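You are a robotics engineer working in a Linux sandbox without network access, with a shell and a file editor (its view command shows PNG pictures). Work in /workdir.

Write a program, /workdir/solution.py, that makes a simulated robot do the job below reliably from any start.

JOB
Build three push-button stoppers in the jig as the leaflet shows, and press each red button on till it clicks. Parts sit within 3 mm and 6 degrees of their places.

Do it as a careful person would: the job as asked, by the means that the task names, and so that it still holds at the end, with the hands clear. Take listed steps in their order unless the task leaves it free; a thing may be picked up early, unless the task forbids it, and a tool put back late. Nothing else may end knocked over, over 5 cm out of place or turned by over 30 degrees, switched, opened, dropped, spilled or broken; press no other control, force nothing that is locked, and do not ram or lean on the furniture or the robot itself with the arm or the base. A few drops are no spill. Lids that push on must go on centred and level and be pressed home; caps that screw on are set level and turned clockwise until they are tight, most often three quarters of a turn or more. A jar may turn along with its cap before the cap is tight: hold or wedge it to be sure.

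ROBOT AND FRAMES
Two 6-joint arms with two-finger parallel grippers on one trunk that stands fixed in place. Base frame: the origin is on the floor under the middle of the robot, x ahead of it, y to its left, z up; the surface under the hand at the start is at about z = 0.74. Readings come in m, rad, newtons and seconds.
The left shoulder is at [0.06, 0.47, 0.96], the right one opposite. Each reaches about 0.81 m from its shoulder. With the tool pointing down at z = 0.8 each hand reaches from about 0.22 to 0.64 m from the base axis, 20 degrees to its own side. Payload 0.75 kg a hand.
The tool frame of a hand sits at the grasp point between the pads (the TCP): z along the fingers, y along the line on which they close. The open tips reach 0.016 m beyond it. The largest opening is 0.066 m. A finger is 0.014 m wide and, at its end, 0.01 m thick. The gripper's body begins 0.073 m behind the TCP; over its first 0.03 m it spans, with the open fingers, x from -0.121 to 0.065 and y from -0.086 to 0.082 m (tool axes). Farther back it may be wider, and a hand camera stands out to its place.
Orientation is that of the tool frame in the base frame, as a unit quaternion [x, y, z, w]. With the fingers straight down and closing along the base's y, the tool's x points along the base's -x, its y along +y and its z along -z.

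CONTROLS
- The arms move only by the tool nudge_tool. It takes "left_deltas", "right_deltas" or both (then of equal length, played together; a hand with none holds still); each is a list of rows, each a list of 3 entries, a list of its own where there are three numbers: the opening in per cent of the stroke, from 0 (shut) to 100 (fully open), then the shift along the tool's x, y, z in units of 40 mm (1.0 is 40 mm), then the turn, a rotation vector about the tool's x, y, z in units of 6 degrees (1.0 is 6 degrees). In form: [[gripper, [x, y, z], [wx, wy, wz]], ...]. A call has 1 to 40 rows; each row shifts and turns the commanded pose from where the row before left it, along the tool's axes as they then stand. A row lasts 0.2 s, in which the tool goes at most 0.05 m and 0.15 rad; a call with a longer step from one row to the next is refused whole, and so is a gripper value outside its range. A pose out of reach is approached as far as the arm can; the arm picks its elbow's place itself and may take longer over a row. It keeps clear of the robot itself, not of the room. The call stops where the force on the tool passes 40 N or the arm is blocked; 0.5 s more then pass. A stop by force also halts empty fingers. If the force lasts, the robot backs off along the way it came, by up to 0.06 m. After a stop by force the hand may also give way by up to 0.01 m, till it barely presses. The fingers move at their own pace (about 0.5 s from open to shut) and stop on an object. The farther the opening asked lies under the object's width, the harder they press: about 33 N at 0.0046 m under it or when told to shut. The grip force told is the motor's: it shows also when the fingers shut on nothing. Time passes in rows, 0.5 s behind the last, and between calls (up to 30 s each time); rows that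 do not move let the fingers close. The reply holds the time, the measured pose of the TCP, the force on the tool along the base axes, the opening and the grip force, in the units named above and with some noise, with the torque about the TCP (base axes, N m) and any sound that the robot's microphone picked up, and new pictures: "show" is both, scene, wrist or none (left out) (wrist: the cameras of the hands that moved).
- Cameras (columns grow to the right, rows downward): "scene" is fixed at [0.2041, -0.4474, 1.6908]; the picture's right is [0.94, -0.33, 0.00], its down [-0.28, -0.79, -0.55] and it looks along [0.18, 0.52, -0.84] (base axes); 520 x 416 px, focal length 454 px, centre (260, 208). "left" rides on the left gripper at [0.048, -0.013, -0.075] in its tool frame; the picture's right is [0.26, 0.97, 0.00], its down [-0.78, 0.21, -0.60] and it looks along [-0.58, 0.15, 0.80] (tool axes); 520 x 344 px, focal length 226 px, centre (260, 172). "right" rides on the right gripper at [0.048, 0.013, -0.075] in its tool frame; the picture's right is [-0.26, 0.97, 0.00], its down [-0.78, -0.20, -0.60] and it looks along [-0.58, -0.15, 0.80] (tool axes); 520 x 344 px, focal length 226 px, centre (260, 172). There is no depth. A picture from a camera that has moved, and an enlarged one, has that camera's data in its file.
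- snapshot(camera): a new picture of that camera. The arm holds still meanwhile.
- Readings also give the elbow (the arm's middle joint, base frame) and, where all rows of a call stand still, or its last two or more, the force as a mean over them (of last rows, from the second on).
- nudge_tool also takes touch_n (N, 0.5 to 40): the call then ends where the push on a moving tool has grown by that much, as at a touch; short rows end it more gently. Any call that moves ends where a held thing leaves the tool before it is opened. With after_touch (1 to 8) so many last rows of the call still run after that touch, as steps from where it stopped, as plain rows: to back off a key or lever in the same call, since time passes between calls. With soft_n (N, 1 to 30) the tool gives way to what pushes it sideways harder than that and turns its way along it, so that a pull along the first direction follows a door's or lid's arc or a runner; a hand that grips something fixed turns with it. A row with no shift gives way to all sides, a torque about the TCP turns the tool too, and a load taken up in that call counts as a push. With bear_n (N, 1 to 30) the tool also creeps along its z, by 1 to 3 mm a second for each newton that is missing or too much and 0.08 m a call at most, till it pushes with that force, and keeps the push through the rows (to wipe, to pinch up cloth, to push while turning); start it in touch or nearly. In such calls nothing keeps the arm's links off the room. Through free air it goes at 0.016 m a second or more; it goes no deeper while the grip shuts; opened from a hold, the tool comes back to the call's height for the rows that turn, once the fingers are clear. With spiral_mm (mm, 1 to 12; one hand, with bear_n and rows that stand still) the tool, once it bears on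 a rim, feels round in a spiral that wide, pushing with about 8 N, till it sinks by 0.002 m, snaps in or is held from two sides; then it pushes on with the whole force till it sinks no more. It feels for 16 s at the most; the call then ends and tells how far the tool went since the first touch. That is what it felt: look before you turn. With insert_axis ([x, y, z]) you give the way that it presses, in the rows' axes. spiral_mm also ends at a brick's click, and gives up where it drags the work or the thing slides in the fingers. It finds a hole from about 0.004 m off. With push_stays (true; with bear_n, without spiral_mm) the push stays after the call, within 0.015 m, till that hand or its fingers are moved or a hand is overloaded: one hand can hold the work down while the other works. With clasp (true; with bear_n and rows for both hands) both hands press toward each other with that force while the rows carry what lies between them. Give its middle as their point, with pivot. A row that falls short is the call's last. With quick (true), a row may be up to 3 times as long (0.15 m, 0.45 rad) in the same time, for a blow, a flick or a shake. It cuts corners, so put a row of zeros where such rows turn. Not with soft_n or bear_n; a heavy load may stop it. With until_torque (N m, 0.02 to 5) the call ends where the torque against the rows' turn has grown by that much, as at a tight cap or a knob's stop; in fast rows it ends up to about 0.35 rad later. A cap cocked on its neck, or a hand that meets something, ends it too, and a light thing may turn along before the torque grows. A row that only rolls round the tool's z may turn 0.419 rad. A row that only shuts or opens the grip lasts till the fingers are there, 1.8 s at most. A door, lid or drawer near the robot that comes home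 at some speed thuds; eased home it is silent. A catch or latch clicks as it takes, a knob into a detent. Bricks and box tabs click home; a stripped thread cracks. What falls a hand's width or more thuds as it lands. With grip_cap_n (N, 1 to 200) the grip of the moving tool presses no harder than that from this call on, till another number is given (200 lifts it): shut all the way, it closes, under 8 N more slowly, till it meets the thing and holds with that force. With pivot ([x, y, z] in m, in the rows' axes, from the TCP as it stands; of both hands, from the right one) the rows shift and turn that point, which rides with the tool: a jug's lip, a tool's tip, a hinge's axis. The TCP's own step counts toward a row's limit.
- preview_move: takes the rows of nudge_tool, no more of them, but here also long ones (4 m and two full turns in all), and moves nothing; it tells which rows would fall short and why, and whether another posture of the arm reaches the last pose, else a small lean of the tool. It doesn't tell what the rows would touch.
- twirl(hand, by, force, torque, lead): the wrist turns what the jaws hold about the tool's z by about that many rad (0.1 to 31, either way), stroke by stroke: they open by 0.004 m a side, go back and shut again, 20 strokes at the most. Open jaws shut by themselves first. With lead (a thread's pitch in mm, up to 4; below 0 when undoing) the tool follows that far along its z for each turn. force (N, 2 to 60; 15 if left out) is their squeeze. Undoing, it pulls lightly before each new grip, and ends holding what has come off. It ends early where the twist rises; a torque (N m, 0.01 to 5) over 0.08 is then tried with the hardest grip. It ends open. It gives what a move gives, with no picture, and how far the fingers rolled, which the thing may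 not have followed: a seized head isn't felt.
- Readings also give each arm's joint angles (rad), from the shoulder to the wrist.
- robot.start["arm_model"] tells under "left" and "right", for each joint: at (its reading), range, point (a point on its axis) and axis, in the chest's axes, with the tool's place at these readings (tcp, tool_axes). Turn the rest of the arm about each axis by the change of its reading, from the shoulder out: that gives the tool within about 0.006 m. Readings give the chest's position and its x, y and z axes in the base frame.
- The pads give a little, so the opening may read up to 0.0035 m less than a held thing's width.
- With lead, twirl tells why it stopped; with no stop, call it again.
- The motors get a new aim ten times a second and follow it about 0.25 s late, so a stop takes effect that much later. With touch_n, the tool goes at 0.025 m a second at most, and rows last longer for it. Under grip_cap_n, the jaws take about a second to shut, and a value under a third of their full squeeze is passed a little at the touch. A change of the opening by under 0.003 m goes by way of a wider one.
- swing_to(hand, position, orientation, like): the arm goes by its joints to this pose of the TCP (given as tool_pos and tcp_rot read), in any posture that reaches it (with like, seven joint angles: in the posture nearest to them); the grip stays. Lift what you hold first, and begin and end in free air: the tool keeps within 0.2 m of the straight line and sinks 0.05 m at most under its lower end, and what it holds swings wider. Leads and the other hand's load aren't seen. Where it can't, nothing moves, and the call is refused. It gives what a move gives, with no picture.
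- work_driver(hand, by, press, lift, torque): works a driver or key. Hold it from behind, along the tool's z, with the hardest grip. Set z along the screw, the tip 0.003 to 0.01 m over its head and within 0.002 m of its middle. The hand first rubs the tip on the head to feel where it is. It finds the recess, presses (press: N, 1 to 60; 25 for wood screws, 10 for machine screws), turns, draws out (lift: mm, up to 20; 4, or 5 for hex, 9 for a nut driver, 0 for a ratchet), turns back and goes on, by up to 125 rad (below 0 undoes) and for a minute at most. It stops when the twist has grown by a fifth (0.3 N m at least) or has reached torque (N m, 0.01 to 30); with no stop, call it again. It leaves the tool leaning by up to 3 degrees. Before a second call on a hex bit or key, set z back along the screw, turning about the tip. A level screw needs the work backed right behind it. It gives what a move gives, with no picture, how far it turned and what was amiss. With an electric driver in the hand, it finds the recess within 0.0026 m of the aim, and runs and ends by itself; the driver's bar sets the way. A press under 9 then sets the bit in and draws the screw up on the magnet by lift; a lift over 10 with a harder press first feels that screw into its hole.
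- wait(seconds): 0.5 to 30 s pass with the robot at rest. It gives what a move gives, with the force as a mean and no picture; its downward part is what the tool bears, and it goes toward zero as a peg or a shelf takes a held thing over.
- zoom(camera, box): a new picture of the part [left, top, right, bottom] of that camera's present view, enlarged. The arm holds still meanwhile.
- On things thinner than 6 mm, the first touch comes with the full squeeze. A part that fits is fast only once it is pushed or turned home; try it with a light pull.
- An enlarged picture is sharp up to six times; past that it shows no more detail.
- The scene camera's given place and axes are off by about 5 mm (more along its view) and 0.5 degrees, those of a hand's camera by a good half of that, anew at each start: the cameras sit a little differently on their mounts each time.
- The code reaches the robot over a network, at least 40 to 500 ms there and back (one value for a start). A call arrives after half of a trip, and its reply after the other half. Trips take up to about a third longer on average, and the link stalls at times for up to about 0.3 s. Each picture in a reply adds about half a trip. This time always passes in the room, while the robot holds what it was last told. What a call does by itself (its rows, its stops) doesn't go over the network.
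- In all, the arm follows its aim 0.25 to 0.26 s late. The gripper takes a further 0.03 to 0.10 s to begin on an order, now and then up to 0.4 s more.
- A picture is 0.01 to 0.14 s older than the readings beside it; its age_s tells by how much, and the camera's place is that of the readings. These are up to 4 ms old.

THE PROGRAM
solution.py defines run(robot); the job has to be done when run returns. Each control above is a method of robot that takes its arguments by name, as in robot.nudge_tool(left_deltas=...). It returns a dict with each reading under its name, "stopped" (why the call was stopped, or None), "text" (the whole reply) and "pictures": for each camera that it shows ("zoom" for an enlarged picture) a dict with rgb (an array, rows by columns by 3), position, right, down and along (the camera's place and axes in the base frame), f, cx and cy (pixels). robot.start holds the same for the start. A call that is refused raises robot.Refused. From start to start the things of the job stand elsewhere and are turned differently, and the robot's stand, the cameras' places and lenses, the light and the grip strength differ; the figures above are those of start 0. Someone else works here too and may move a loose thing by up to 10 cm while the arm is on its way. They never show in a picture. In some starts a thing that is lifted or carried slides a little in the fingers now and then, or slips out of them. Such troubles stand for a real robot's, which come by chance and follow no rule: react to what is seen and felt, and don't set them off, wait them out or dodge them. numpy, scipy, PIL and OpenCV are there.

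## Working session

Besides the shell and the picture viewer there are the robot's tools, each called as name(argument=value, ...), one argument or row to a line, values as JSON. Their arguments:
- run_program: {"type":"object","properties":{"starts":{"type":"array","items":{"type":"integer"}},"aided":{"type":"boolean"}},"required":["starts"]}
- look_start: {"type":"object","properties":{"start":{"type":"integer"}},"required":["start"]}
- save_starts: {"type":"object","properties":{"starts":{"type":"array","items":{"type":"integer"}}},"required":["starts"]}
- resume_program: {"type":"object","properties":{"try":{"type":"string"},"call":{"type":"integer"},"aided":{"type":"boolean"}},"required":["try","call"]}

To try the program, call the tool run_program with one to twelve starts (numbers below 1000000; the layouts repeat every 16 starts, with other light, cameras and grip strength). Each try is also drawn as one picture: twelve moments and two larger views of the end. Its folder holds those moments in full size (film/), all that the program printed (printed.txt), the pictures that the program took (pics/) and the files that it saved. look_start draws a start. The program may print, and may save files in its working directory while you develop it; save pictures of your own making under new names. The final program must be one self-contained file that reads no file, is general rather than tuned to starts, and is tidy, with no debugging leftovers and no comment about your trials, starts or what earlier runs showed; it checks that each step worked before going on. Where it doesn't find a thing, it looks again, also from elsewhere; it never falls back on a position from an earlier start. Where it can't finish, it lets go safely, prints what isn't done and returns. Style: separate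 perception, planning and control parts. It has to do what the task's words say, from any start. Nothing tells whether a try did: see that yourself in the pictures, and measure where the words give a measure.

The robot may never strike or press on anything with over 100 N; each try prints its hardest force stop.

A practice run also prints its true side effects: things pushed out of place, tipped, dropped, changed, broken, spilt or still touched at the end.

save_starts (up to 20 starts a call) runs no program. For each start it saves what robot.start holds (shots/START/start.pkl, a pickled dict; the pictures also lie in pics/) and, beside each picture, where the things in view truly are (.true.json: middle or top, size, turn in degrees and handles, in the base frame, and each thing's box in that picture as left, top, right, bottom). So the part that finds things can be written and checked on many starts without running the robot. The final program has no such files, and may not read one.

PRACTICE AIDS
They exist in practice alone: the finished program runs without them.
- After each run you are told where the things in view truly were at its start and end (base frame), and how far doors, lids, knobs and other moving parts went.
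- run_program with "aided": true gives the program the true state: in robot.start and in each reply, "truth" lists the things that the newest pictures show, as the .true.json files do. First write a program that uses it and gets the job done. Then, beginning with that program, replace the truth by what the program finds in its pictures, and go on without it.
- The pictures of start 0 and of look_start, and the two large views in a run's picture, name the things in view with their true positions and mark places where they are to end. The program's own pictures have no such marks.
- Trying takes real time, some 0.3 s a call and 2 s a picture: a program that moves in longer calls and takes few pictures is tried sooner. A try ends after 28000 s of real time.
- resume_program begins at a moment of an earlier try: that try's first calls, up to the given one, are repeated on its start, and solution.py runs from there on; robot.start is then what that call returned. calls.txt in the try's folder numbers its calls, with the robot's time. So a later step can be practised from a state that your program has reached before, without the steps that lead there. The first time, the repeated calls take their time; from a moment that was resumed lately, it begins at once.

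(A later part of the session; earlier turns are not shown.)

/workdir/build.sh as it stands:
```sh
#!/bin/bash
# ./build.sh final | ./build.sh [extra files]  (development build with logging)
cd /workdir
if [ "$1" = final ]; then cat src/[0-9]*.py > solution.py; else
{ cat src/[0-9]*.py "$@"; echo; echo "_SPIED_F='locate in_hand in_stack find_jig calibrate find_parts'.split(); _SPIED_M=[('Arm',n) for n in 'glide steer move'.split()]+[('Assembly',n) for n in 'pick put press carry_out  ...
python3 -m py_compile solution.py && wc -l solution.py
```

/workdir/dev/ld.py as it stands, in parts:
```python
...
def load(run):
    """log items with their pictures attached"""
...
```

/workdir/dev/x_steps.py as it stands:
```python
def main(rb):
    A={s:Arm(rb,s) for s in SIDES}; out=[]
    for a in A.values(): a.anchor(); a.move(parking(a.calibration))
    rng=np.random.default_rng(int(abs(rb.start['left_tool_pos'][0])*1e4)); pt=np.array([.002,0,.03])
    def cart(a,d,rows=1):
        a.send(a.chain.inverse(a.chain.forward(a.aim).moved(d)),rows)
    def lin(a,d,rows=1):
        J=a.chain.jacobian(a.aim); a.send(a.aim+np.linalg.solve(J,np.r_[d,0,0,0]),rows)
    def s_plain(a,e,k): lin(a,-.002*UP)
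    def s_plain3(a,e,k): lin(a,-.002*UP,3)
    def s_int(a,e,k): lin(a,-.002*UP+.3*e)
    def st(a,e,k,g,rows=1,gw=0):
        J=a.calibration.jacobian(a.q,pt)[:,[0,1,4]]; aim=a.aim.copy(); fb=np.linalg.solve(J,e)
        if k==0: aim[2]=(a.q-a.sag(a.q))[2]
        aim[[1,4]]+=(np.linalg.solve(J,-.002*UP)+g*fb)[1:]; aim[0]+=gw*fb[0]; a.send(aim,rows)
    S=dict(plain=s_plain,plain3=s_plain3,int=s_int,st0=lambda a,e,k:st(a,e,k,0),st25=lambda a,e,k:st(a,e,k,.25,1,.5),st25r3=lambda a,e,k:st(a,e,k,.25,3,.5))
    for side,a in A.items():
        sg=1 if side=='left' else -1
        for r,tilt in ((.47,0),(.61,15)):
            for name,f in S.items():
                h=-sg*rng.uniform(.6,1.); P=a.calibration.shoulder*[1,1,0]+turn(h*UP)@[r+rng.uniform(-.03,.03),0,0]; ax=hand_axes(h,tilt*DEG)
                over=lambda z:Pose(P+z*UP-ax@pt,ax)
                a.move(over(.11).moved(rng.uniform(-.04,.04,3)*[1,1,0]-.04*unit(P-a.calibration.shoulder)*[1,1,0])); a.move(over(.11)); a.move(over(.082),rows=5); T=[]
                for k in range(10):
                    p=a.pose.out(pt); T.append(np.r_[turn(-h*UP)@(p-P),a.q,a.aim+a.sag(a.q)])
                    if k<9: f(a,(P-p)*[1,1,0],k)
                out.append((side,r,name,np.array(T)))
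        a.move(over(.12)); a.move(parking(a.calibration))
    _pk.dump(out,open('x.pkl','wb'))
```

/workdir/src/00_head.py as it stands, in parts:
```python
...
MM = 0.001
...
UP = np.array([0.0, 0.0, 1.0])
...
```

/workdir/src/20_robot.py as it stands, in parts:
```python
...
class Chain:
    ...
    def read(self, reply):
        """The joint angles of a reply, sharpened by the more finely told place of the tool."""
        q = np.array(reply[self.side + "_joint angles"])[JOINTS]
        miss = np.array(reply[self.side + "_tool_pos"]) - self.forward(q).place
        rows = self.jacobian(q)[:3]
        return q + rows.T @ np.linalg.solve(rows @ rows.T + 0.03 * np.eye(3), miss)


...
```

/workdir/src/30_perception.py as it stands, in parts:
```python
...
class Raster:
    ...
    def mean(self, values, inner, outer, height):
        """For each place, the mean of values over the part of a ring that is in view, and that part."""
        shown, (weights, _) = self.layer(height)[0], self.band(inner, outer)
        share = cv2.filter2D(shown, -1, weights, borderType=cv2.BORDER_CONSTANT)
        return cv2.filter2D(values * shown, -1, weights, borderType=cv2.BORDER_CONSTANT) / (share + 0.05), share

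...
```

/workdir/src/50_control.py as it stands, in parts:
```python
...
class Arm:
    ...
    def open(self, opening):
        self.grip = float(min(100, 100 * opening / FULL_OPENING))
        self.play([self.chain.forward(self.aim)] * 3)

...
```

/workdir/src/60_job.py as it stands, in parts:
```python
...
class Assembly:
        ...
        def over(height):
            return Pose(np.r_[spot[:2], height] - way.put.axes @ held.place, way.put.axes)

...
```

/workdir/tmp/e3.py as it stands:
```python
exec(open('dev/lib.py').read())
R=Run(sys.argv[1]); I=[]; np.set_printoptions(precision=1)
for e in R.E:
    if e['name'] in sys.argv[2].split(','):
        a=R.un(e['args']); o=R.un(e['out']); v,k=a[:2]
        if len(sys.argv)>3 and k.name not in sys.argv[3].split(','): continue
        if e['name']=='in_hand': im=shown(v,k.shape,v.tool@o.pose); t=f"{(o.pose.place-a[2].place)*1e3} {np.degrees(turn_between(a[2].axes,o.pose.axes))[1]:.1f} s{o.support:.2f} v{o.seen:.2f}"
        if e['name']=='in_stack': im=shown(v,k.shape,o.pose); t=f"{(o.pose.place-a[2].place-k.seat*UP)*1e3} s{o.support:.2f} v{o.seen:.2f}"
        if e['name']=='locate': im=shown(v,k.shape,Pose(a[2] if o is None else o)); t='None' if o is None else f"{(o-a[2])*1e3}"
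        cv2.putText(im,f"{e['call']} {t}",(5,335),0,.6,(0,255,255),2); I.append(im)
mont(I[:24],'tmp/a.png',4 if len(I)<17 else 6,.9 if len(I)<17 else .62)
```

```bash
cd /workdir; cat > tmp/x1.py <<'E'
import pickle,glob,sys,numpy as np
np.set_printoptions(precision=2,suppress=True,linewidth=250)
D=[(f,*x) for f in sorted(glob.glob(sys.argv[1]+'*/x.pkl')) for x in pickle.load(open(f,'rb'))]
for n in dict.fromkeys(d[3] for d in D):
  for r in sorted(set(d[2] for d in D)):
    T=np.array([d[4] for d in D if d[3]==n and d[2]==r])*1e3
    print(f'{n:8}',r,'first',T[:,0,:2].mean(0),T[:,0,:2].std(0),'later mean',T[:,3:,:2].mean((0,1)),'rms',np.sqrt((T[:,3:,:2]**2).mean((0,1))),'step sd',np.diff(T[:,2:,:3],axis=1).std((0,1)),'max',np.linalg.norm(T[:,3:,:2],axis=2).max().round(1))
for d in D[:12:6]+D[24:36:6]:
    T=d[4]*1e3; print(d[:4]); print(T[:,:3].T); print((T[:,3:9]-T[:,9:15]).T[[1,2,4]])
E
python3 tmp/x1.py runs/023
```

```text
plain    0.47 first [-0.49  0.12] [0.79 0.65] later mean [-1.32  0.07] rms [1.55 0.52] step sd [0.69 0.12 0.64] max 4.7
plain    0.61 first [-0.63 -0.6 ] [0.99 0.78] later mean [-0.79 -0.51] rms [1.12 0.86] step sd [0.6  0.17 1.05] max 2.7
plain3   0.47 first [-1.12  0.09] [0.66 0.84] later mean [-1.15  0.05] rms [1.27 0.55] step sd [0.47 0.15 0.51] max 2.5
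plain3   0.61 first [-0.15  0.14] [0.92 1.14] later mean [-0.56  0.13] rms [1.11 0.88] step sd [0.52 0.15 1.15] max 2.6
int      0.47 first [-0.7  -0.48] [0.3 0.6] later mean [-0.29 -0.18] rms [0.56 0.38] step sd [0.5  0.21 0.62] max 1.7
int      0.61 first [0.53 0.08] [1.02 0.75] later mean [-0.33 -0.04] rms [0.94 0.59] step sd [0.68 0.24 1.  ] max 2.6
st0      0.47 first [-0.33  0.16] [0.46 0.82] later mean [-0.31  0.1 ] rms [1.87 0.77] step sd [1.05 0.17 1.09] max 4.3
st0      0.61 first [0.08 0.35] [0.67 0.63] later mean [2.19 0.06] rms [3.85 0.55] step sd [1.1  0.2  1.66] max 8.0
st25     0.47 first [-1.04  0.01] [0.88 0.87] later mean [-0.26 -0.08] rms [1.09 0.5 ] step sd [1.03 0.37 0.91] max 3.6
st25     0.61 first [-0.11 -0.08] [0.62 1.1 ] later mean [0.44 0.12] rms [1.84 0.6 ] step sd [1.34 0.31 1.33] max 5.6
st25r3   0.47 first [-0.59 -0.06] [0.5 0.9] later mean [ 0.07 -0.05] rms [1.07 0.56] step sd [1.18 0.38 0.96] max 2.7
st25r3   0.61 first [0.69 0.15] [0.91 0.76] later mean [0.98 0.1 ] rms [2.32 0.48] step sd [1.53 0.35 1.94] max 6.3
('runs/023_start0/x.pkl', 'left', 0.47, 'plain')
[[ 0.12 -0.2  -0.44 -0.82 -0.59 -0.46 -0.44 -0.29 -0.86 -1.37]
 [ 0.18  0.14  0.08  0.17  0.06  0.13  0.14  0.14  0.09  0.05]
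 [81.67 79.37 77.01 75.06 73.3  70.91 69.28 66.84 65.28 62.72]]
[[-12.65 -13.06 -11.47 -13.08 -12.57 -12.08 -12.42 -12.52 -14.76 -12.87]
 [-11.28  -9.39 -10.92  -8.11  -9.93  -9.38 -10.08  -8.26  -5.71  -7.01]
 [  2.61   1.35   3.72   2.     3.43   1.65   2.79  -0.67  -0.75   2.23]]
('runs/023_start0/x.pkl', 'left', 0.61, 'plain')
[[ 0.8   0.96  0.85  1.16  0.83  0.49  0.13  0.18 -2.73 -2.27]
 [-0.3  -0.57 -0.36 -0.4  -0.43 -0.47 -0.1  -0.5  -0.07 -0.11]
 [81.57 79.84 77.92 76.18 73.97 72.26 70.54 68.13 61.01 60.58]]
[[-14.59 -14.78 -14.47 -14.22 -14.46 -15.92 -16.72 -17.34  -8.66  -9.99]
 [-10.29 -10.74 -11.78 -12.97 -11.94 -10.16  -9.79  -6.82  -8.61 -11.28]
 [ -2.02  -2.11  -0.49  -0.49  -0.32  -0.36   1.27  -2.77   6.83   9.34]]
('runs/023_start1/x.pkl', 'left', 0.47, 'plain')
[[-0.72 -0.93 -1.14 -1.52 -1.18 -1.43 -1.38 -1.53 -1.86 -2.13]
 [ 1.13  1.17  1.09  1.16  0.93  0.96  0.92  0.83  0.99  0.72]
 [79.99 77.85 76.03 73.85 71.9  70.54 68.72 66.57 64.27 62.24]]
[[-12.54 -11.71 -13.42 -13.31 -13.57 -15.41 -15.24 -15.17 -15.46 -14.23]
 [ -2.61  -3.44  -1.12  -0.51  -0.21   0.58  -0.38   0.16   1.96  -0.03]
 [ -7.16  -5.42  -7.41  -6.89  -8.8   -7.89  -6.65  -7.01  -8.49  -4.77]]
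('runs/023_start1/x.pkl', 'left', 0.61, 'plain')
[[-2.17 -1.42 -1.53 -0.99 -0.86 -0.45 -0.11 -0.64 -0.64 -1.07]
 [-1.11 -1.19 -1.03 -0.98 -0.92 -0.77 -0.81 -0.69 -0.62 -0.64]
 [79.73 78.35 76.72 74.36 72.28 70.31 68.57 66.56 64.93 61.72]]
[[-19.55 -19.68 -19.45 -17.46 -16.5  -15.56 -14.91 -16.56 -16.53 -15.65]
 [  5.8    4.46   2.47   0.15  -1.4   -3.1   -5.16  -1.97  -3.46  -0.88]
 [ -8.36  -9.86  -6.71  -7.2   -6.2   -6.32  -5.36  -6.66  -4.53  -7.16]]
```

```bash
cd /workdir; python3 - <<'E'
s=open('/workdir/dev/x_steps.py').read()
a=s.index("    S=dict("); b=s.index("    for side,a in A.items():\n        sg")
s=s[:a]+"""    mk=lambda g,r,d:(lambda a,e,k:lin(a,-d*MM*UP+g*e,r))
    S=dict(g3r1s2=mk(.3,1,2),g5r1s2=mk(.5,1,2),g3r3s2=mk(.3,3,2),g5r3s2=mk(.5,3,2),g3r1s1=mk(.3,1,1),g4r3s3=mk(.4,3,3))
"""+s[b:]
s=s.replace("((.47,0),(.61,15))","((.54,0),(.65,24))").replace("over(.082)","over(.088)").replace("over(.11)","over(.115)").replace("uniform(-.03,.03)","uniform(-.02,.02)")
open('/workdir/dev/x_steps.py','w').write(s)
E
./build.sh dev/x_steps.py; python3 tmp/e3.py runs/022_start0 in_stack,locate
```

```text
1290 solution.py
```

View /workdir/tmp/a.png

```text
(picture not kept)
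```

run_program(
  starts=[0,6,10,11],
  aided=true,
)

```text
start 0: the program ran to its end; ended at 385 s after 296 calls; force stops 0; side effects: none; picture: runs/024_start0/film.png
truly, at the start (base frame, m): stopper valve middle [0.337, 0.426, 0.765], turned 36.0 degrees; valve seal middle [0.517, 0.176, 0.746], turned -111.0 degrees; stopper body middle [0.41, 0.278, 0.76], turned 9.0 degrees; button spring middle [0.396, -0.154, 0.751], turned -143.0 degrees; stopper valve middle [0.608, 0.211, 0.765], turned -72.0 degrees; valve seal middle [0.664, 0.324, 0.746], turned 94.0 degrees; stopper body middle [0.345, -0.078, 0.76], turned -3.0 degrees; button spring middle [0.558, -0.066, 0.751], turned 16.0 degrees; stopper valve middle [0.603, 0.054, 0.765], turned 33.0 degrees; valve seal middle [0.494, 0.297, 0.746], turned -173.0 degrees; stopper body middle [0.623, -0.222, 0.76], turned 177.0 degrees; button spring middle [0.394, -0.239, 0.751], turned -16.0 degrees; push button middle [0.351, -0.161, 0.746], turned -99.0 degrees; push button middle [0.461, -0.225, 0.746], turned 172.0 degrees; push button middle [0.474, -0.301, 0.746], turned -73.0 degrees
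truly, at the end (base frame, m): stopper valve middle [0.337, 0.426, 0.765], turned 36.0 degrees; valve seal middle [0.517, 0.176, 0.746], turned -111.0 degrees; stopper body middle [0.41, 0.278, 0.76], turned 9.0 degrees; button spring middle [0.396, -0.154, 0.751], turned -143.0 degrees; stopper valve middle [0.608, 0.211, 0.765], turned -72.0 degrees; valve seal middle [0.664, 0.324, 0.746], turned 94.0 degrees; stopper body middle [0.345, -0.078, 0.76], turned -3.0 degrees; button spring middle [0.558, -0.066, 0.751], turned 16.0 degrees; stopper valve middle [0.603, 0.054, 0.765], turned 33.0 degrees; valve seal middle [0.494, 0.297, 0.746], turned -173.0 degrees; stopper body middle [0.623, -0.222, 0.76], turned 177.0 degrees; button spring middle [0.394, -0.239, 0.751], turned -16.0 degrees; push button middle [0.351, -0.161, 0.746], turned -99.0 degrees; push button middle [0.461, -0.225, 0.746], turned 172.0 degrees; push button middle [0.474, -0.301, 0.746], turned -73.0 degrees; ribbed pressure screw middle [0.375, 0.615, 0.753], turned -90.0 degrees
calls 297 real 359 cpu 3

start 6: the program ran to its end; ended at 430 s after 296 calls; force stops 0; side effects: none; picture: runs/024_start6/film.png
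truly, at the start (base frame, m): stopper valve middle [0.423, 0.26, 0.765], turned -169.0 degrees; valve seal middle [0.468, 0.187, 0.746], turned 84.0 degrees; stopper body middle [0.551, 0.039, 0.76], turned 84.0 degrees; button spring middle [0.617, -0.225, 0.751], turned 176.0 degrees; stopper valve middle [0.34, 0.158, 0.765], turned -149.0 degrees; valve seal middle [0.345, -0.026, 0.746], turned -59.0 degrees; stopper body middle [0.565, -0.055, 0.76], turned -130.0 degrees; button spring middle [0.562, -0.301, 0.751], turned 14.0 degrees; stopper valve middle [0.441, 0.346, 0.765], turned -70.0 degrees; valve seal middle [0.591, 0.138, 0.746], turned -45.0 degrees; stopper body middle [0.583, -0.16, 0.76], turned 7.0 degrees; button spring middle [0.468, -0.252, 0.751], turned -69.0 degrees; push button middle [0.502, -0.177, 0.746], turned 27.0 degrees; push button middle [0.41, -0.313, 0.746], turned 161.0 degrees; push button middle [0.376, -0.14, 0.746], turned 155.0 degrees
truly, at the end (base frame, m): stopper valve middle [0.423, 0.26, 0.765], turned -169.0 degrees; valve seal middle [0.468, 0.187, 0.746], turned 84.0 degrees; stopper body middle [0.551, 0.039, 0.76], turned 84.0 degrees; button spring middle [0.617, -0.225, 0.751], turned 176.0 degrees; stopper valve middle [0.34, 0.158, 0.765], turned -149.0 degrees; valve seal middle [0.345, -0.026, 0.746], turned -59.0 degrees; stopper body middle [0.565, -0.055, 0.76], turned -130.0 degrees; button spring middle [0.562, -0.301, 0.751], turned 14.0 degrees; stopper valve middle [0.441, 0.346, 0.765], turned -70.0 degrees; valve seal middle [0.591, 0.138, 0.746], turned -45.0 degrees; stopper body middle [0.583, -0.16, 0.76], turned 7.0 degrees; button spring middle [0.468, -0.252, 0.751], turned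 -69.0 degrees; push button middle [0.502, -0.177, 0.746], turned 27.0 degrees; push button middle [0.41, -0.313, 0.746], turned 161.0 degrees; push button middle [0.376, -0.14, 0.746], turned 155.0 degrees; ribbed pressure screw middle [0.375, 0.565, 0.753], turned -90.0 degrees
calls 297 real 401 cpu 3

start 10: the program ran to its end; ended at 442 s after 296 calls; force stops 0; side effects: none; picture: runs/024_start10/film.png
truly, at the start (base frame, m): stopper valve middle [0.341, 0.061, 0.765], turned -159.0 degrees; valve seal middle [0.529, 0.181, 0.746], turned 81.0 degrees; stopper body middle [0.568, 0.055, 0.76], turned 98.0 degrees; button spring middle [0.487, -0.272, 0.751], turned -69.0 degrees; stopper valve middle [0.444, 0.187, 0.765], turned -99.0 degrees; valve seal middle [0.343, -0.019, 0.746], turned 165.0 degrees; stopper body middle [0.633, 0.203, 0.76], turned 48.0 degrees; button spring middle [0.333, -0.181, 0.751], turned 178.0 degrees; stopper valve middle [0.486, 0.368, 0.765], turned -110.0 degrees; valve seal middle [0.344, 0.212, 0.746], turned -91.0 degrees; stopper body middle [0.535, -0.172, 0.76], turned 64.0 degrees; button spring middle [0.62, -0.133, 0.751], turned -136.0 degrees; push button middle [0.562, -0.09, 0.746], turned 85.0 degrees; push button middle [0.458, -0.364, 0.746], turned 7.0 degrees; push button middle [0.414, -0.205, 0.746], turned 35.0 degrees
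truly, at the end (base frame, m): stopper valve middle [0.341, 0.061, 0.765], turned -159.0 degrees; valve seal middle [0.529, 0.181, 0.746], turned 81.0 degrees; stopper body middle [0.568, 0.055, 0.76], turned 98.0 degrees; button spring middle [0.487, -0.272, 0.751], turned -69.0 degrees; stopper valve middle [0.444, 0.187, 0.765], turned -99.0 degrees; valve seal middle [0.343, -0.019, 0.746], turned 165.0 degrees; stopper body middle [0.633, 0.203, 0.76], turned 48.0 degrees; stopper valve middle [0.486, 0.368, 0.765], turned -110.0 degrees; valve seal middle [0.344, 0.212, 0.746], turned -91.0 degrees; stopper body middle [0.535, -0.172, 0.76], turned 64.0 degrees; button spring middle [0.62, -0.133, 0.751], turned -136.0 degrees; push button middle [0.562, -0.09, 0.746], turned 85.0 degrees; push button middle [0.458, -0.364, 0.746], turned 7.0 degrees; push button middle [0.414, -0.205, 0.746], turned 35.0 degrees; ribbed pressure screw middle [0.375, 0.565, 0.753], turned -90.0 degrees; screw base middle [0.42, 0.69, 0.758], turned -90.0 degrees
calls 297 real 407 cpu 3

start 11: the program ran to its end; ended at 369 s after 296 calls; force stops 0; side effects: none; picture: runs/024_start11/film.png
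truly, at the start (base frame, m): stopper valve middle [0.541, 0.138, 0.765], turned 98.0 degrees; valve seal middle [0.446, 0.271, 0.746], turned -103.0 degrees; stopper body middle [0.64, 0.105, 0.76], turned -45.0 degrees; button spring middle [0.375, -0.257, 0.751], turned 173.0 degrees; stopper valve middle [0.333, -0.041, 0.765], turned -99.0 degrees; valve seal middle [0.356, 0.216, 0.746], turned -44.0 degrees; stopper body middle [0.607, -0.315, 0.76], turned 146.0 degrees; button spring middle [0.362, -0.114, 0.751], turned -172.0 degrees; stopper valve middle [0.588, 0.221, 0.765], turned 26.0 degrees; valve seal middle [0.515, -0.033, 0.746], turned 36.0 degrees; stopper body middle [0.586, -0.123, 0.76], turned -34.0 degrees; button spring middle [0.418, -0.35, 0.751], turned 169.0 degrees; push button middle [0.423, -0.258, 0.746], turned -37.0 degrees; push button middle [0.342, -0.207, 0.746], turned 122.0 degrees; push button middle [0.348, -0.365, 0.746], turned -105.0 degrees
truly, at the end (base frame, m): stopper valve middle [0.541, 0.138, 0.765], turned 98.0 degrees; valve seal middle [0.446, 0.271, 0.746], turned -103.0 degrees; stopper body middle [0.64, 0.105, 0.76], turned -45.0 degrees; button spring middle [0.375, -0.257, 0.751], turned 173.0 degrees; stopper valve middle [0.333, -0.041, 0.765], turned -99.0 degrees; valve seal middle [0.356, 0.216, 0.746], turned -44.0 degrees; stopper body middle [0.607, -0.315, 0.76], turned 146.0 degrees; button spring middle [0.362, -0.114, 0.751], turned -172.0 degrees; stopper valve middle [0.588, 0.221, 0.765], turned 26.0 degrees; valve seal middle [0.515, -0.033, 0.746], turned 36.0 degrees; stopper body middle [0.586, -0.123, 0.76], turned -34.0 degrees; button spring middle [0.418, -0.35, 0.751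], turned 169.0 degrees; push button middle [0.423, -0.258, 0.746], turned -37.0 degrees; push button middle [0.342, -0.207, 0.746], turned 122.0 degrees; push button middle [0.348, -0.365, 0.746], turned -105.0 degrees; ribbed pressure screw middle [0.375, 0.515, 0.753], turned -90.0 degrees
calls 297 real 346 cpu 3
```

```bash
cd /workdir; python3 tmp/x1.py runs/024 | head -12
```

```text
g3r1s2   0.54 first [-0.66  0.31] [1.03 0.86] later mean [-0.98  0.01] rms [1.31 0.56] step sd [0.66 0.23 1.03] max 3.2
g3r1s2   0.65 first [-0.97 -1.37] [0.56 0.86] later mean [-1.15 -0.62] rms [1.6  0.92] step sd [0.67 0.34 1.22] max 3.9
g5r1s2   0.54 first [-0.77  0.1 ] [0.58 1.02] later mean [-0.29  0.08] rms [1.28 0.45] step sd [0.8 0.3 1. ] max 3.1
g5r1s2   0.65 first [-1.06  0.3 ] [0.9  1.31] later mean [-0.27 -0.1 ] rms [1.21 0.39] step sd [0.72 0.25 1.13] max 3.1
g3r3s2   0.54 first [-0.65 -0.4 ] [0.48 0.71] later mean [-1.13 -0.06] rms [1.41 0.4 ] step sd [0.54 0.22 0.79] max 2.9
g3r3s2   0.65 first [-0.73 -1.06] [0.73 1.22] later mean [-1.05 -0.29] rms [1.7 0.6] step sd [0.71 0.3  1.36] max 3.9
g5r3s2   0.54 first [-1.31  0.17] [1.02 0.94] later mean [-0.07 -0.23] rms [1.39 0.42] step sd [1.13 0.22 1.18] max 4.5
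g5r3s2   0.65 first [-1.16 -0.18] [0.83 1.44] later mean [-0.31 -0.15] rms [1.41 0.59] step sd [0.89 0.38 1.37] max 3.2
g3r1s1   0.54 first [-1.04 -0.94] [0.89 1.15] later mean [-1.54 -0.29] rms [1.82 0.63] step sd [0.65 0.24 0.88] max 3.3
g3r1s1   0.65 first [-0.6  -0.95] [0.81 1.  ] later mean [-1.19 -0.41] rms [1.47 1.  ] step sd [0.61 0.42 1.1 ] max 3.2
g4r3s3   0.54 first [-1.3  -0.39] [0.76 0.96] later mean [-0.27 -0.2 ] rms [1.07 0.59] step sd [0.67 0.22 1.02] max 2.7
g4r3s3   0.65 first [-1.34 -0.08] [0.56 1.04] later mean [-0.41 -0.09] rms [1.21 0.5 ] step sd [0.67 0.29 1.36] max 2.7
```

```bash
cd /workdir && cat build.sh && wc -l src/*.py && cat src/00_head.py src/10_things.py src/20_robot.py
```

```text
#!/bin/bash
# ./build.sh final | ./build.sh [extra files]  (development build with logging)
cd /workdir
if [ "$1" = final ]; then cat src/[0-9]*.py > solution.py; else
{ cat src/[0-9]*.py "$@"; echo; echo "_SPIED_F='locate in_hand in_stack find_jig calibrate find_parts'.split(); _SPIED_M=[('Arm',n) for n in 'glide steer move'.split()]+[('Assembly',n) for n in 'pick put press carry_out survey recover study_nests'.split()]"; cat dev/shim.py; } > solution.py; fi
python3 -m py_compile solution.py && wc -l solution.py
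   25 src/00_head.py
  108 src/10_things.py
  188 src/20_robot.py
  357 src/30_perception.py
  181 src/40_planning.py
  128 src/50_control.py
  216 src/60_job.py
 1203 total
"""Builds three push-button stoppers in the jig, in the leaflet's order.

The file has five parts: the things, the robot's geometry, perception, planning and control.
Lengths are in metres and angles in radians. Places are given in the jig frame: its origin
lies on the table under the middle nest, y runs along the nests and z points up.
"""
from dataclasses import dataclass, field, replace
from itertools import combinations, permutations, product

import cv2
import numpy as np
from scipy.ndimage import maximum_filter
from scipy.optimize import least_squares
from scipy.spatial.transform import Rotation

MM = 0.001
DEG = np.pi / 180
UP = np.array([0.0, 0.0, 1.0])
SIDES = ("left", "right")


class Setback(Exception):
    """A step did not come out as planned; the caller may look again and retry."""


# ======================================================================================
# The things
# ======================================================================================

@dataclass(frozen=True)
class Shape:
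    """A solid of revolution about z, in millimetres.

    rims: the sharp circles as (radius, height), the plainest first.
    walls: the upright walls whose flanks show, as (radius, bottom, top).
    rings: the matter that blocks the view, as (inner radius, outer radius, bottom, top).
    """
    rims: tuple
    walls: tuple
    rings: tuple

    @property
    def radius(self):
        return max(ring[1] for ring in self.rings) * MM

    @property
    def height(self):
        return max(ring[3] for ring in self.rings) * MM


NEST = Shape(rims=((34, 30.5), (27.4, 30.5), (25.5, 28.5), (34, 8)), walls=((34, 8, 30.5),),
             rings=((27.4, 34, 28.5, 30.5), (25.5, 34, 0, 28.5)))
NESTS = np.array([[0, -85, 0], [0, 0, 0], [0, 85, 0]]) * MM
PLATE = np.array([45, 140]) * MM            # half the jig plate's size
BENCH = np.array([[-165, -435], [320, 530]]) * MM       # the corners of this job's part of the table


def ramp(values, start, end):
    return np.clip((values - start) / (end - start), 0, 1)


def red(r, g, b):
    return ramp((r - g - abs(g - b)) / (r + 1), 0.05, 0.25)


def blue(r, g, b):
    return ramp((b - r) / (b + 1), 0.15, 0.35) * ramp((b - g) / (b + 1), -0.1, 0.05)


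def black(r, g, b):
    return ramp(np.maximum(r, g), 85, 45)


def grey(r, g, b):
    return ramp(np.ptp([r, g, b], axis=0) / (np.max([r, g, b], axis=0) + 30), 0.4, 0.25)


def white(r, g, b):
    return grey(r, g, b) * ramp(g, 70, 110)


@dataclass(frozen=True, eq=False)
class Kind:
    """One of a stopper's five parts."""
    name: str
    shape: Shape
    colour: callable                        # how well a pixel suits the part, from 0 to 1
    face: tuple                             # the ring that shows this colour: two radii and a height, in mm
    width: float                            # across, where it is gripped
    grip: float                             # the height of the fingers' lowest corner over its foot
    entry: float                            # the height of its foot where it meets the nest or the stem,
    release: float                          # where it is let go,
    seat: float                             # and where it belongs


VALVE = Kind("valve", Shape(rims=((20.5, 3), (4, 3), (2.8, 50.7), (4, 49.5)), walls=((4, 3, 49.5),),
                            rings=((0, 20.5, 0, 3), (0, 4, 3, 49.5), (0, 2.8, 49.5, 50.7))),
             white, (5, 18, 3), *np.array([8, 24, 30.5, 14, 13.6]) * MM)
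SEAL = Kind("seal", Shape(rims=((22.5, 3), (22.5, 0), (8.5, 3), (8.5, 11.2), (4.5, 11.2)), walls=((8.5, 3, 11.2),),
                          rings=((4.5, 22.5, 0, 3), (4.5, 8.5, 3, 11.2))),
            blue, (10, 20, 3), *np.array([17, 4.3, 64.3, 26, 18.4]) * MM)
BODY = Kind("body", Shape(rims=((29, 38.3), (27.5, 39.8), (20.5, 39.8), (29, 27.3), (24.6, 0)),
                          walls=((29, 27.3, 38.3), (24.6, 0, 27.3)),
                          rings=((20.5, 29, 27.3, 38.3), (20.5, 27.5, 38.3, 39.8), (20.5, 24.6, 0, 27.3),
                                 (4.5, 20.5, 0, 13))),
            black, (8, 19, 38.3), *np.array([58, 22, 57, 22, 21.2]) * MM)
SPRING = Kind("spring", Shape(rims=((8, 21.5), (6.2, 21.5), (8, 0.5)), walls=((8, 1, 21),), rings=((6.2, 8, 0, 22),)),
              grey, (0, 7, 11), *np.array([16, 13, 64.3, 50.5, 35]) * MM)
BUTTON = Kind("button", Shape(rims=((16.5, 10.5), (15, 12), (16.5, 0)), walls=((16.5, 0, 10.5),),
                              rings=((0, 16.5, 0, 10.5), (0, 15, 10.5, 12))),
              red, (0, 15, 10.5), *np.array([33, 3, 64.3, 60.5, 58]) * MM)
KINDS = (VALVE, SEAL, BODY, SPRING, BUTTON)             # in the leaflet's order


@dataclass(eq=False)
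class Part:
    """A loose part on the table."""
    kind: Kind
    place: np.ndarray


@dataclass(eq=False)
class Stack:
    """A nest, the line that its parts go on, and the parts that are in it."""
    nest: np.ndarray
    place: np.ndarray
    kinds: list = field(default_factory=list)

    @property
    def height(self):
        return max([NEST.height] + [kind.seat + kind.shape.height for kind in self.kinds])


# ======================================================================================
# The robot's geometry
# ======================================================================================

JOINTS = [0, 1, 3, 4, 5, 6]                 # the readings that belong to the six driven joints
WAIST, SHOULDER, ELBOW, FOREARM, PITCH, ROLL = range(6)
FINGERTIP = np.array([0, 0, 16]) * MM       # between the fingers' ends, in the tool frame
FULL_OPENING = 66 * MM
TABLE_GUESS = 0.74
BASE_CORNER = np.array([0.185, 0.835])      # the upper front edge of the slab that carries the arms: x, z


def turn(vector):
    return Rotation.from_rotvec(vector).as_matrix()


def turn_between(start, end):
    """The rotation vector, in the outer frame, that takes one set of axes to another."""
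    return Rotation.from_matrix(end @ start.T).as_rotvec()


def unit(vectors):
    return vectors / (np.linalg.norm(vectors, axis=-1, keepdims=True) + 1e-12)


@dataclass(frozen=True)
class Pose:
    place: np.ndarray
    axes: np.ndarray = field(default_factory=lambda: np.eye(3))

    def __matmul__(self, inner):
        return Pose(self.out(inner.place), self.axes @ inner.axes)

    def out(self, points):
        """Points of this frame, in the outer frame."""
        return points @ self.axes.T + self.place

    def into(self, points):
        """Points of the outer frame, in this frame."""
        return (points - self.place) @ self.axes

    def inverse(self):
        return Pose(-self.place @ self.axes, self.axes.T)

    def moved(self, shift, twist=(0, 0, 0)):
        return Pose(self.place + shift, turn(twist) @ self.axes)


# A finger's cross-sections in millimetres, tip first: z, its two ends along x, its two faces along y.
FINGER = ((15.5, -0.7, 9.1, 0, 1.4), (-4.5, -4.7, 13.1, 0, 10), (-62, -17, 24, 5, 38))


def finger_corners(opening):
    """For each finger the corners of its cross-sections, in the tool frame."""
    return np.array([[(x, side * (opening / MM / 2 + y), z) for z, far, near, inner, outer in FINGER
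                      for x, y in ((near, outer), (near, inner), (far, inner), (far, outer))]
                     for side in (-1, 1)]) * MM


class Chain:
    """One arm's links as the robot itself reckons them, in the base frame."""

    def __init__(self, start, side):
        model = start["arm_model"][side]
        chest = np.array(start["chest position"])
        self.side = side
        self.rest = np.array(model["at"])[JOINTS]
        self.limits = np.array(model["range"])[JOINTS]
        self.points = np.array(model["point"])[JOINTS] + chest
        self.lines = unit(np.array(model["axis"])[JOINTS])
        self.tool = Pose(np.array(model["tcp"]) + chest,
                         Rotation.from_matrix(np.array(model["tool_axes"]).T).as_matrix())

    def unfold(self, q):
        """The tool's pose, and a point on and the direction of each joint's axis."""
        link, points, lines = Pose(np.zeros(3)), [], []
        for point, spin in zip(self.points, turn(self.lines * (q - self.rest)[:, None])):
            points.append(link.out(point))
            lines.append(link.axes @ self.lines[len(lines)])
            link = link @ Pose(point - spin @ point, spin)
        return link @ self.tool, np.array(points), np.array(lines)

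    def forward(self, q):
        return self.unfold(q)[0]

    def jacobian(self, q, point=np.zeros(3)):
        """How a point of the tool frame shifts (three rows) and turns (three rows) with each joint."""
        tool, points, lines = self.unfold(q)
        return np.vstack([np.cross(lines, tool.out(point) - points).T, lines.T])

    def inverse(self, pose):
        """The joint angles for a pose with the elbow up and the wrist bent down, or None."""
        upper = self.points[ELBOW] - self.points[SHOULDER]
        fore = self.points[PITCH] - self.points[ELBOW]
        wrist = pose.out(self.tool.into(self.points[PITCH])) - self.points[SHOULDER]
        a, b, span = np.linalg.norm(upper), np.linalg.norm(fore), np.linalg.norm(wrist)
        if not 0.15 < span < a + b - 2 * MM:
            return None

        def dip(vector):
            return np.arctan2(-vector[2], np.cross(self.lines[SHOULDER], UP) @ vector)

        heading = np.cross(self.lines[SHOULDER], UP)
        q = self.rest.copy()
        q[WAIST] += (np.arctan2(wrist[1], wrist[0]) - np.arctan2(heading[1], heading[0])) * self.lines[WAIST][2]
        q[SHOULDER] += (np.arcsin(-wrist[2] / span) - dip(upper)
                        - np.arccos((a * a + span * span - b * b) / (2 * a * span)))
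        q[ELBOW] += np.arccos((span * span - a * a - b * b) / (2 * a * b)) - (dip(fore) - dip(upper))
        q[FOREARM:] = 0
        _, points, lines = self.unfold(q)
        forearm, finger = unit(points[PITCH] - points[ELBOW]), pose.axes[:, 2]
        across = np.cross(forearm, finger)
        q[FOREARM] = np.arctan2(np.cross(lines[PITCH], across) @ lines[FOREARM], lines[PITCH] @ across)
        q[PITCH] = np.arccos(np.clip(forearm @ finger, -1, 1))
        tool, _, lines = self.unfold(q)
        q[ROLL] = turn_between(tool.axes, pose.axes) @ lines[ROLL]
        for _ in range(3):
            tool = self.forward(q)
            miss = np.r_[pose.place - tool.place, turn_between(tool.axes, pose.axes)]
            q += np.linalg.lstsq(self.jacobian(q), miss, rcond=1e-3)[0]
        return q

    def read(self, reply):
        """The joint angles of a reply, sharpened by the more finely told place of the tool."""
        q = np.array(reply[self.side + "_joint angles"])[JOINTS]
        miss = np.array(reply[self.side + "_tool_pos"]) - self.forward(q).place
        rows = self.jacobian(q)[:3]
        return q + rows.T @ np.linalg.solve(rows @ rows.T + 0.03 * np.eye(3), miss)


@dataclass(frozen=True)
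class Calibration:
    """Where a hand and its camera truly are, in the jig frame, for given joint readings."""
    chain: Chain
    mount: Pose                             # the camera in the tool frame, as told
    values: np.ndarray                      # laid out like DOUBT

    #                 base shift       base turn         joint offsets
    DOUBT = np.array([0.3, 0.3, 0.02, 0.004, 0.004, 0.5, 0.008, 0.008, 0.05, 0.05, 0.05,
                      # camera shift        camera turn          focal length
                      0.002, 0.002, 0.005, 0.005, 0.005, 0.005, 0.01])

    @classmethod
    def as_told(cls, start, side):
        chain, picture = Chain(start, side), start["pictures"][side]
        axes = Rotation.from_matrix(np.array([picture[k] for k in ("right", "down", "along")]).T).as_matrix()
        mount = chain.forward(chain.read(start)).inverse() @ Pose(np.array(picture["position"]), axes)
        return cls(chain, mount, np.zeros(len(cls.DOUBT)))

    @property
    def base(self):
        return Pose(self.values[:3] - TABLE_GUESS * UP, turn(self.values[3:6]))

    @property
    def offsets(self):
        return np.r_[0, self.values[6:11]]

    @property
    def eye(self):
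        """The camera in the tool frame."""
        return self.mount @ Pose(self.values[11:14], turn(self.values[14:17]))

    @property
    def lens(self):
        return 1 + self.values[17]

    @property
    def shoulder(self):
        return self.base.out(self.chain.points[SHOULDER])

    def about(self, jig):
        """This calibration with its frame moved to where the jig was found."""
        base = jig.inverse() @ self.base
        return replace(self, values=np.r_[base.place + TABLE_GUESS * UP, turn_between(np.eye(3), base.axes),
                                          self.values[6:]])

    def tool(self, q):
        return self.base @ self.chain.forward(q + self.offsets)

    def jacobian(self, q, point):
        return self.base.axes @ self.chain.jacobian(q + self.offsets, point)[:3]

    def joints(self, pose):
        """The readings at which the tool truly has this pose, or None if it is out of reach."""
        q = self.chain.inverse(self.base.inverse() @ pose)
        return None if q is None else q - self.offsets
```

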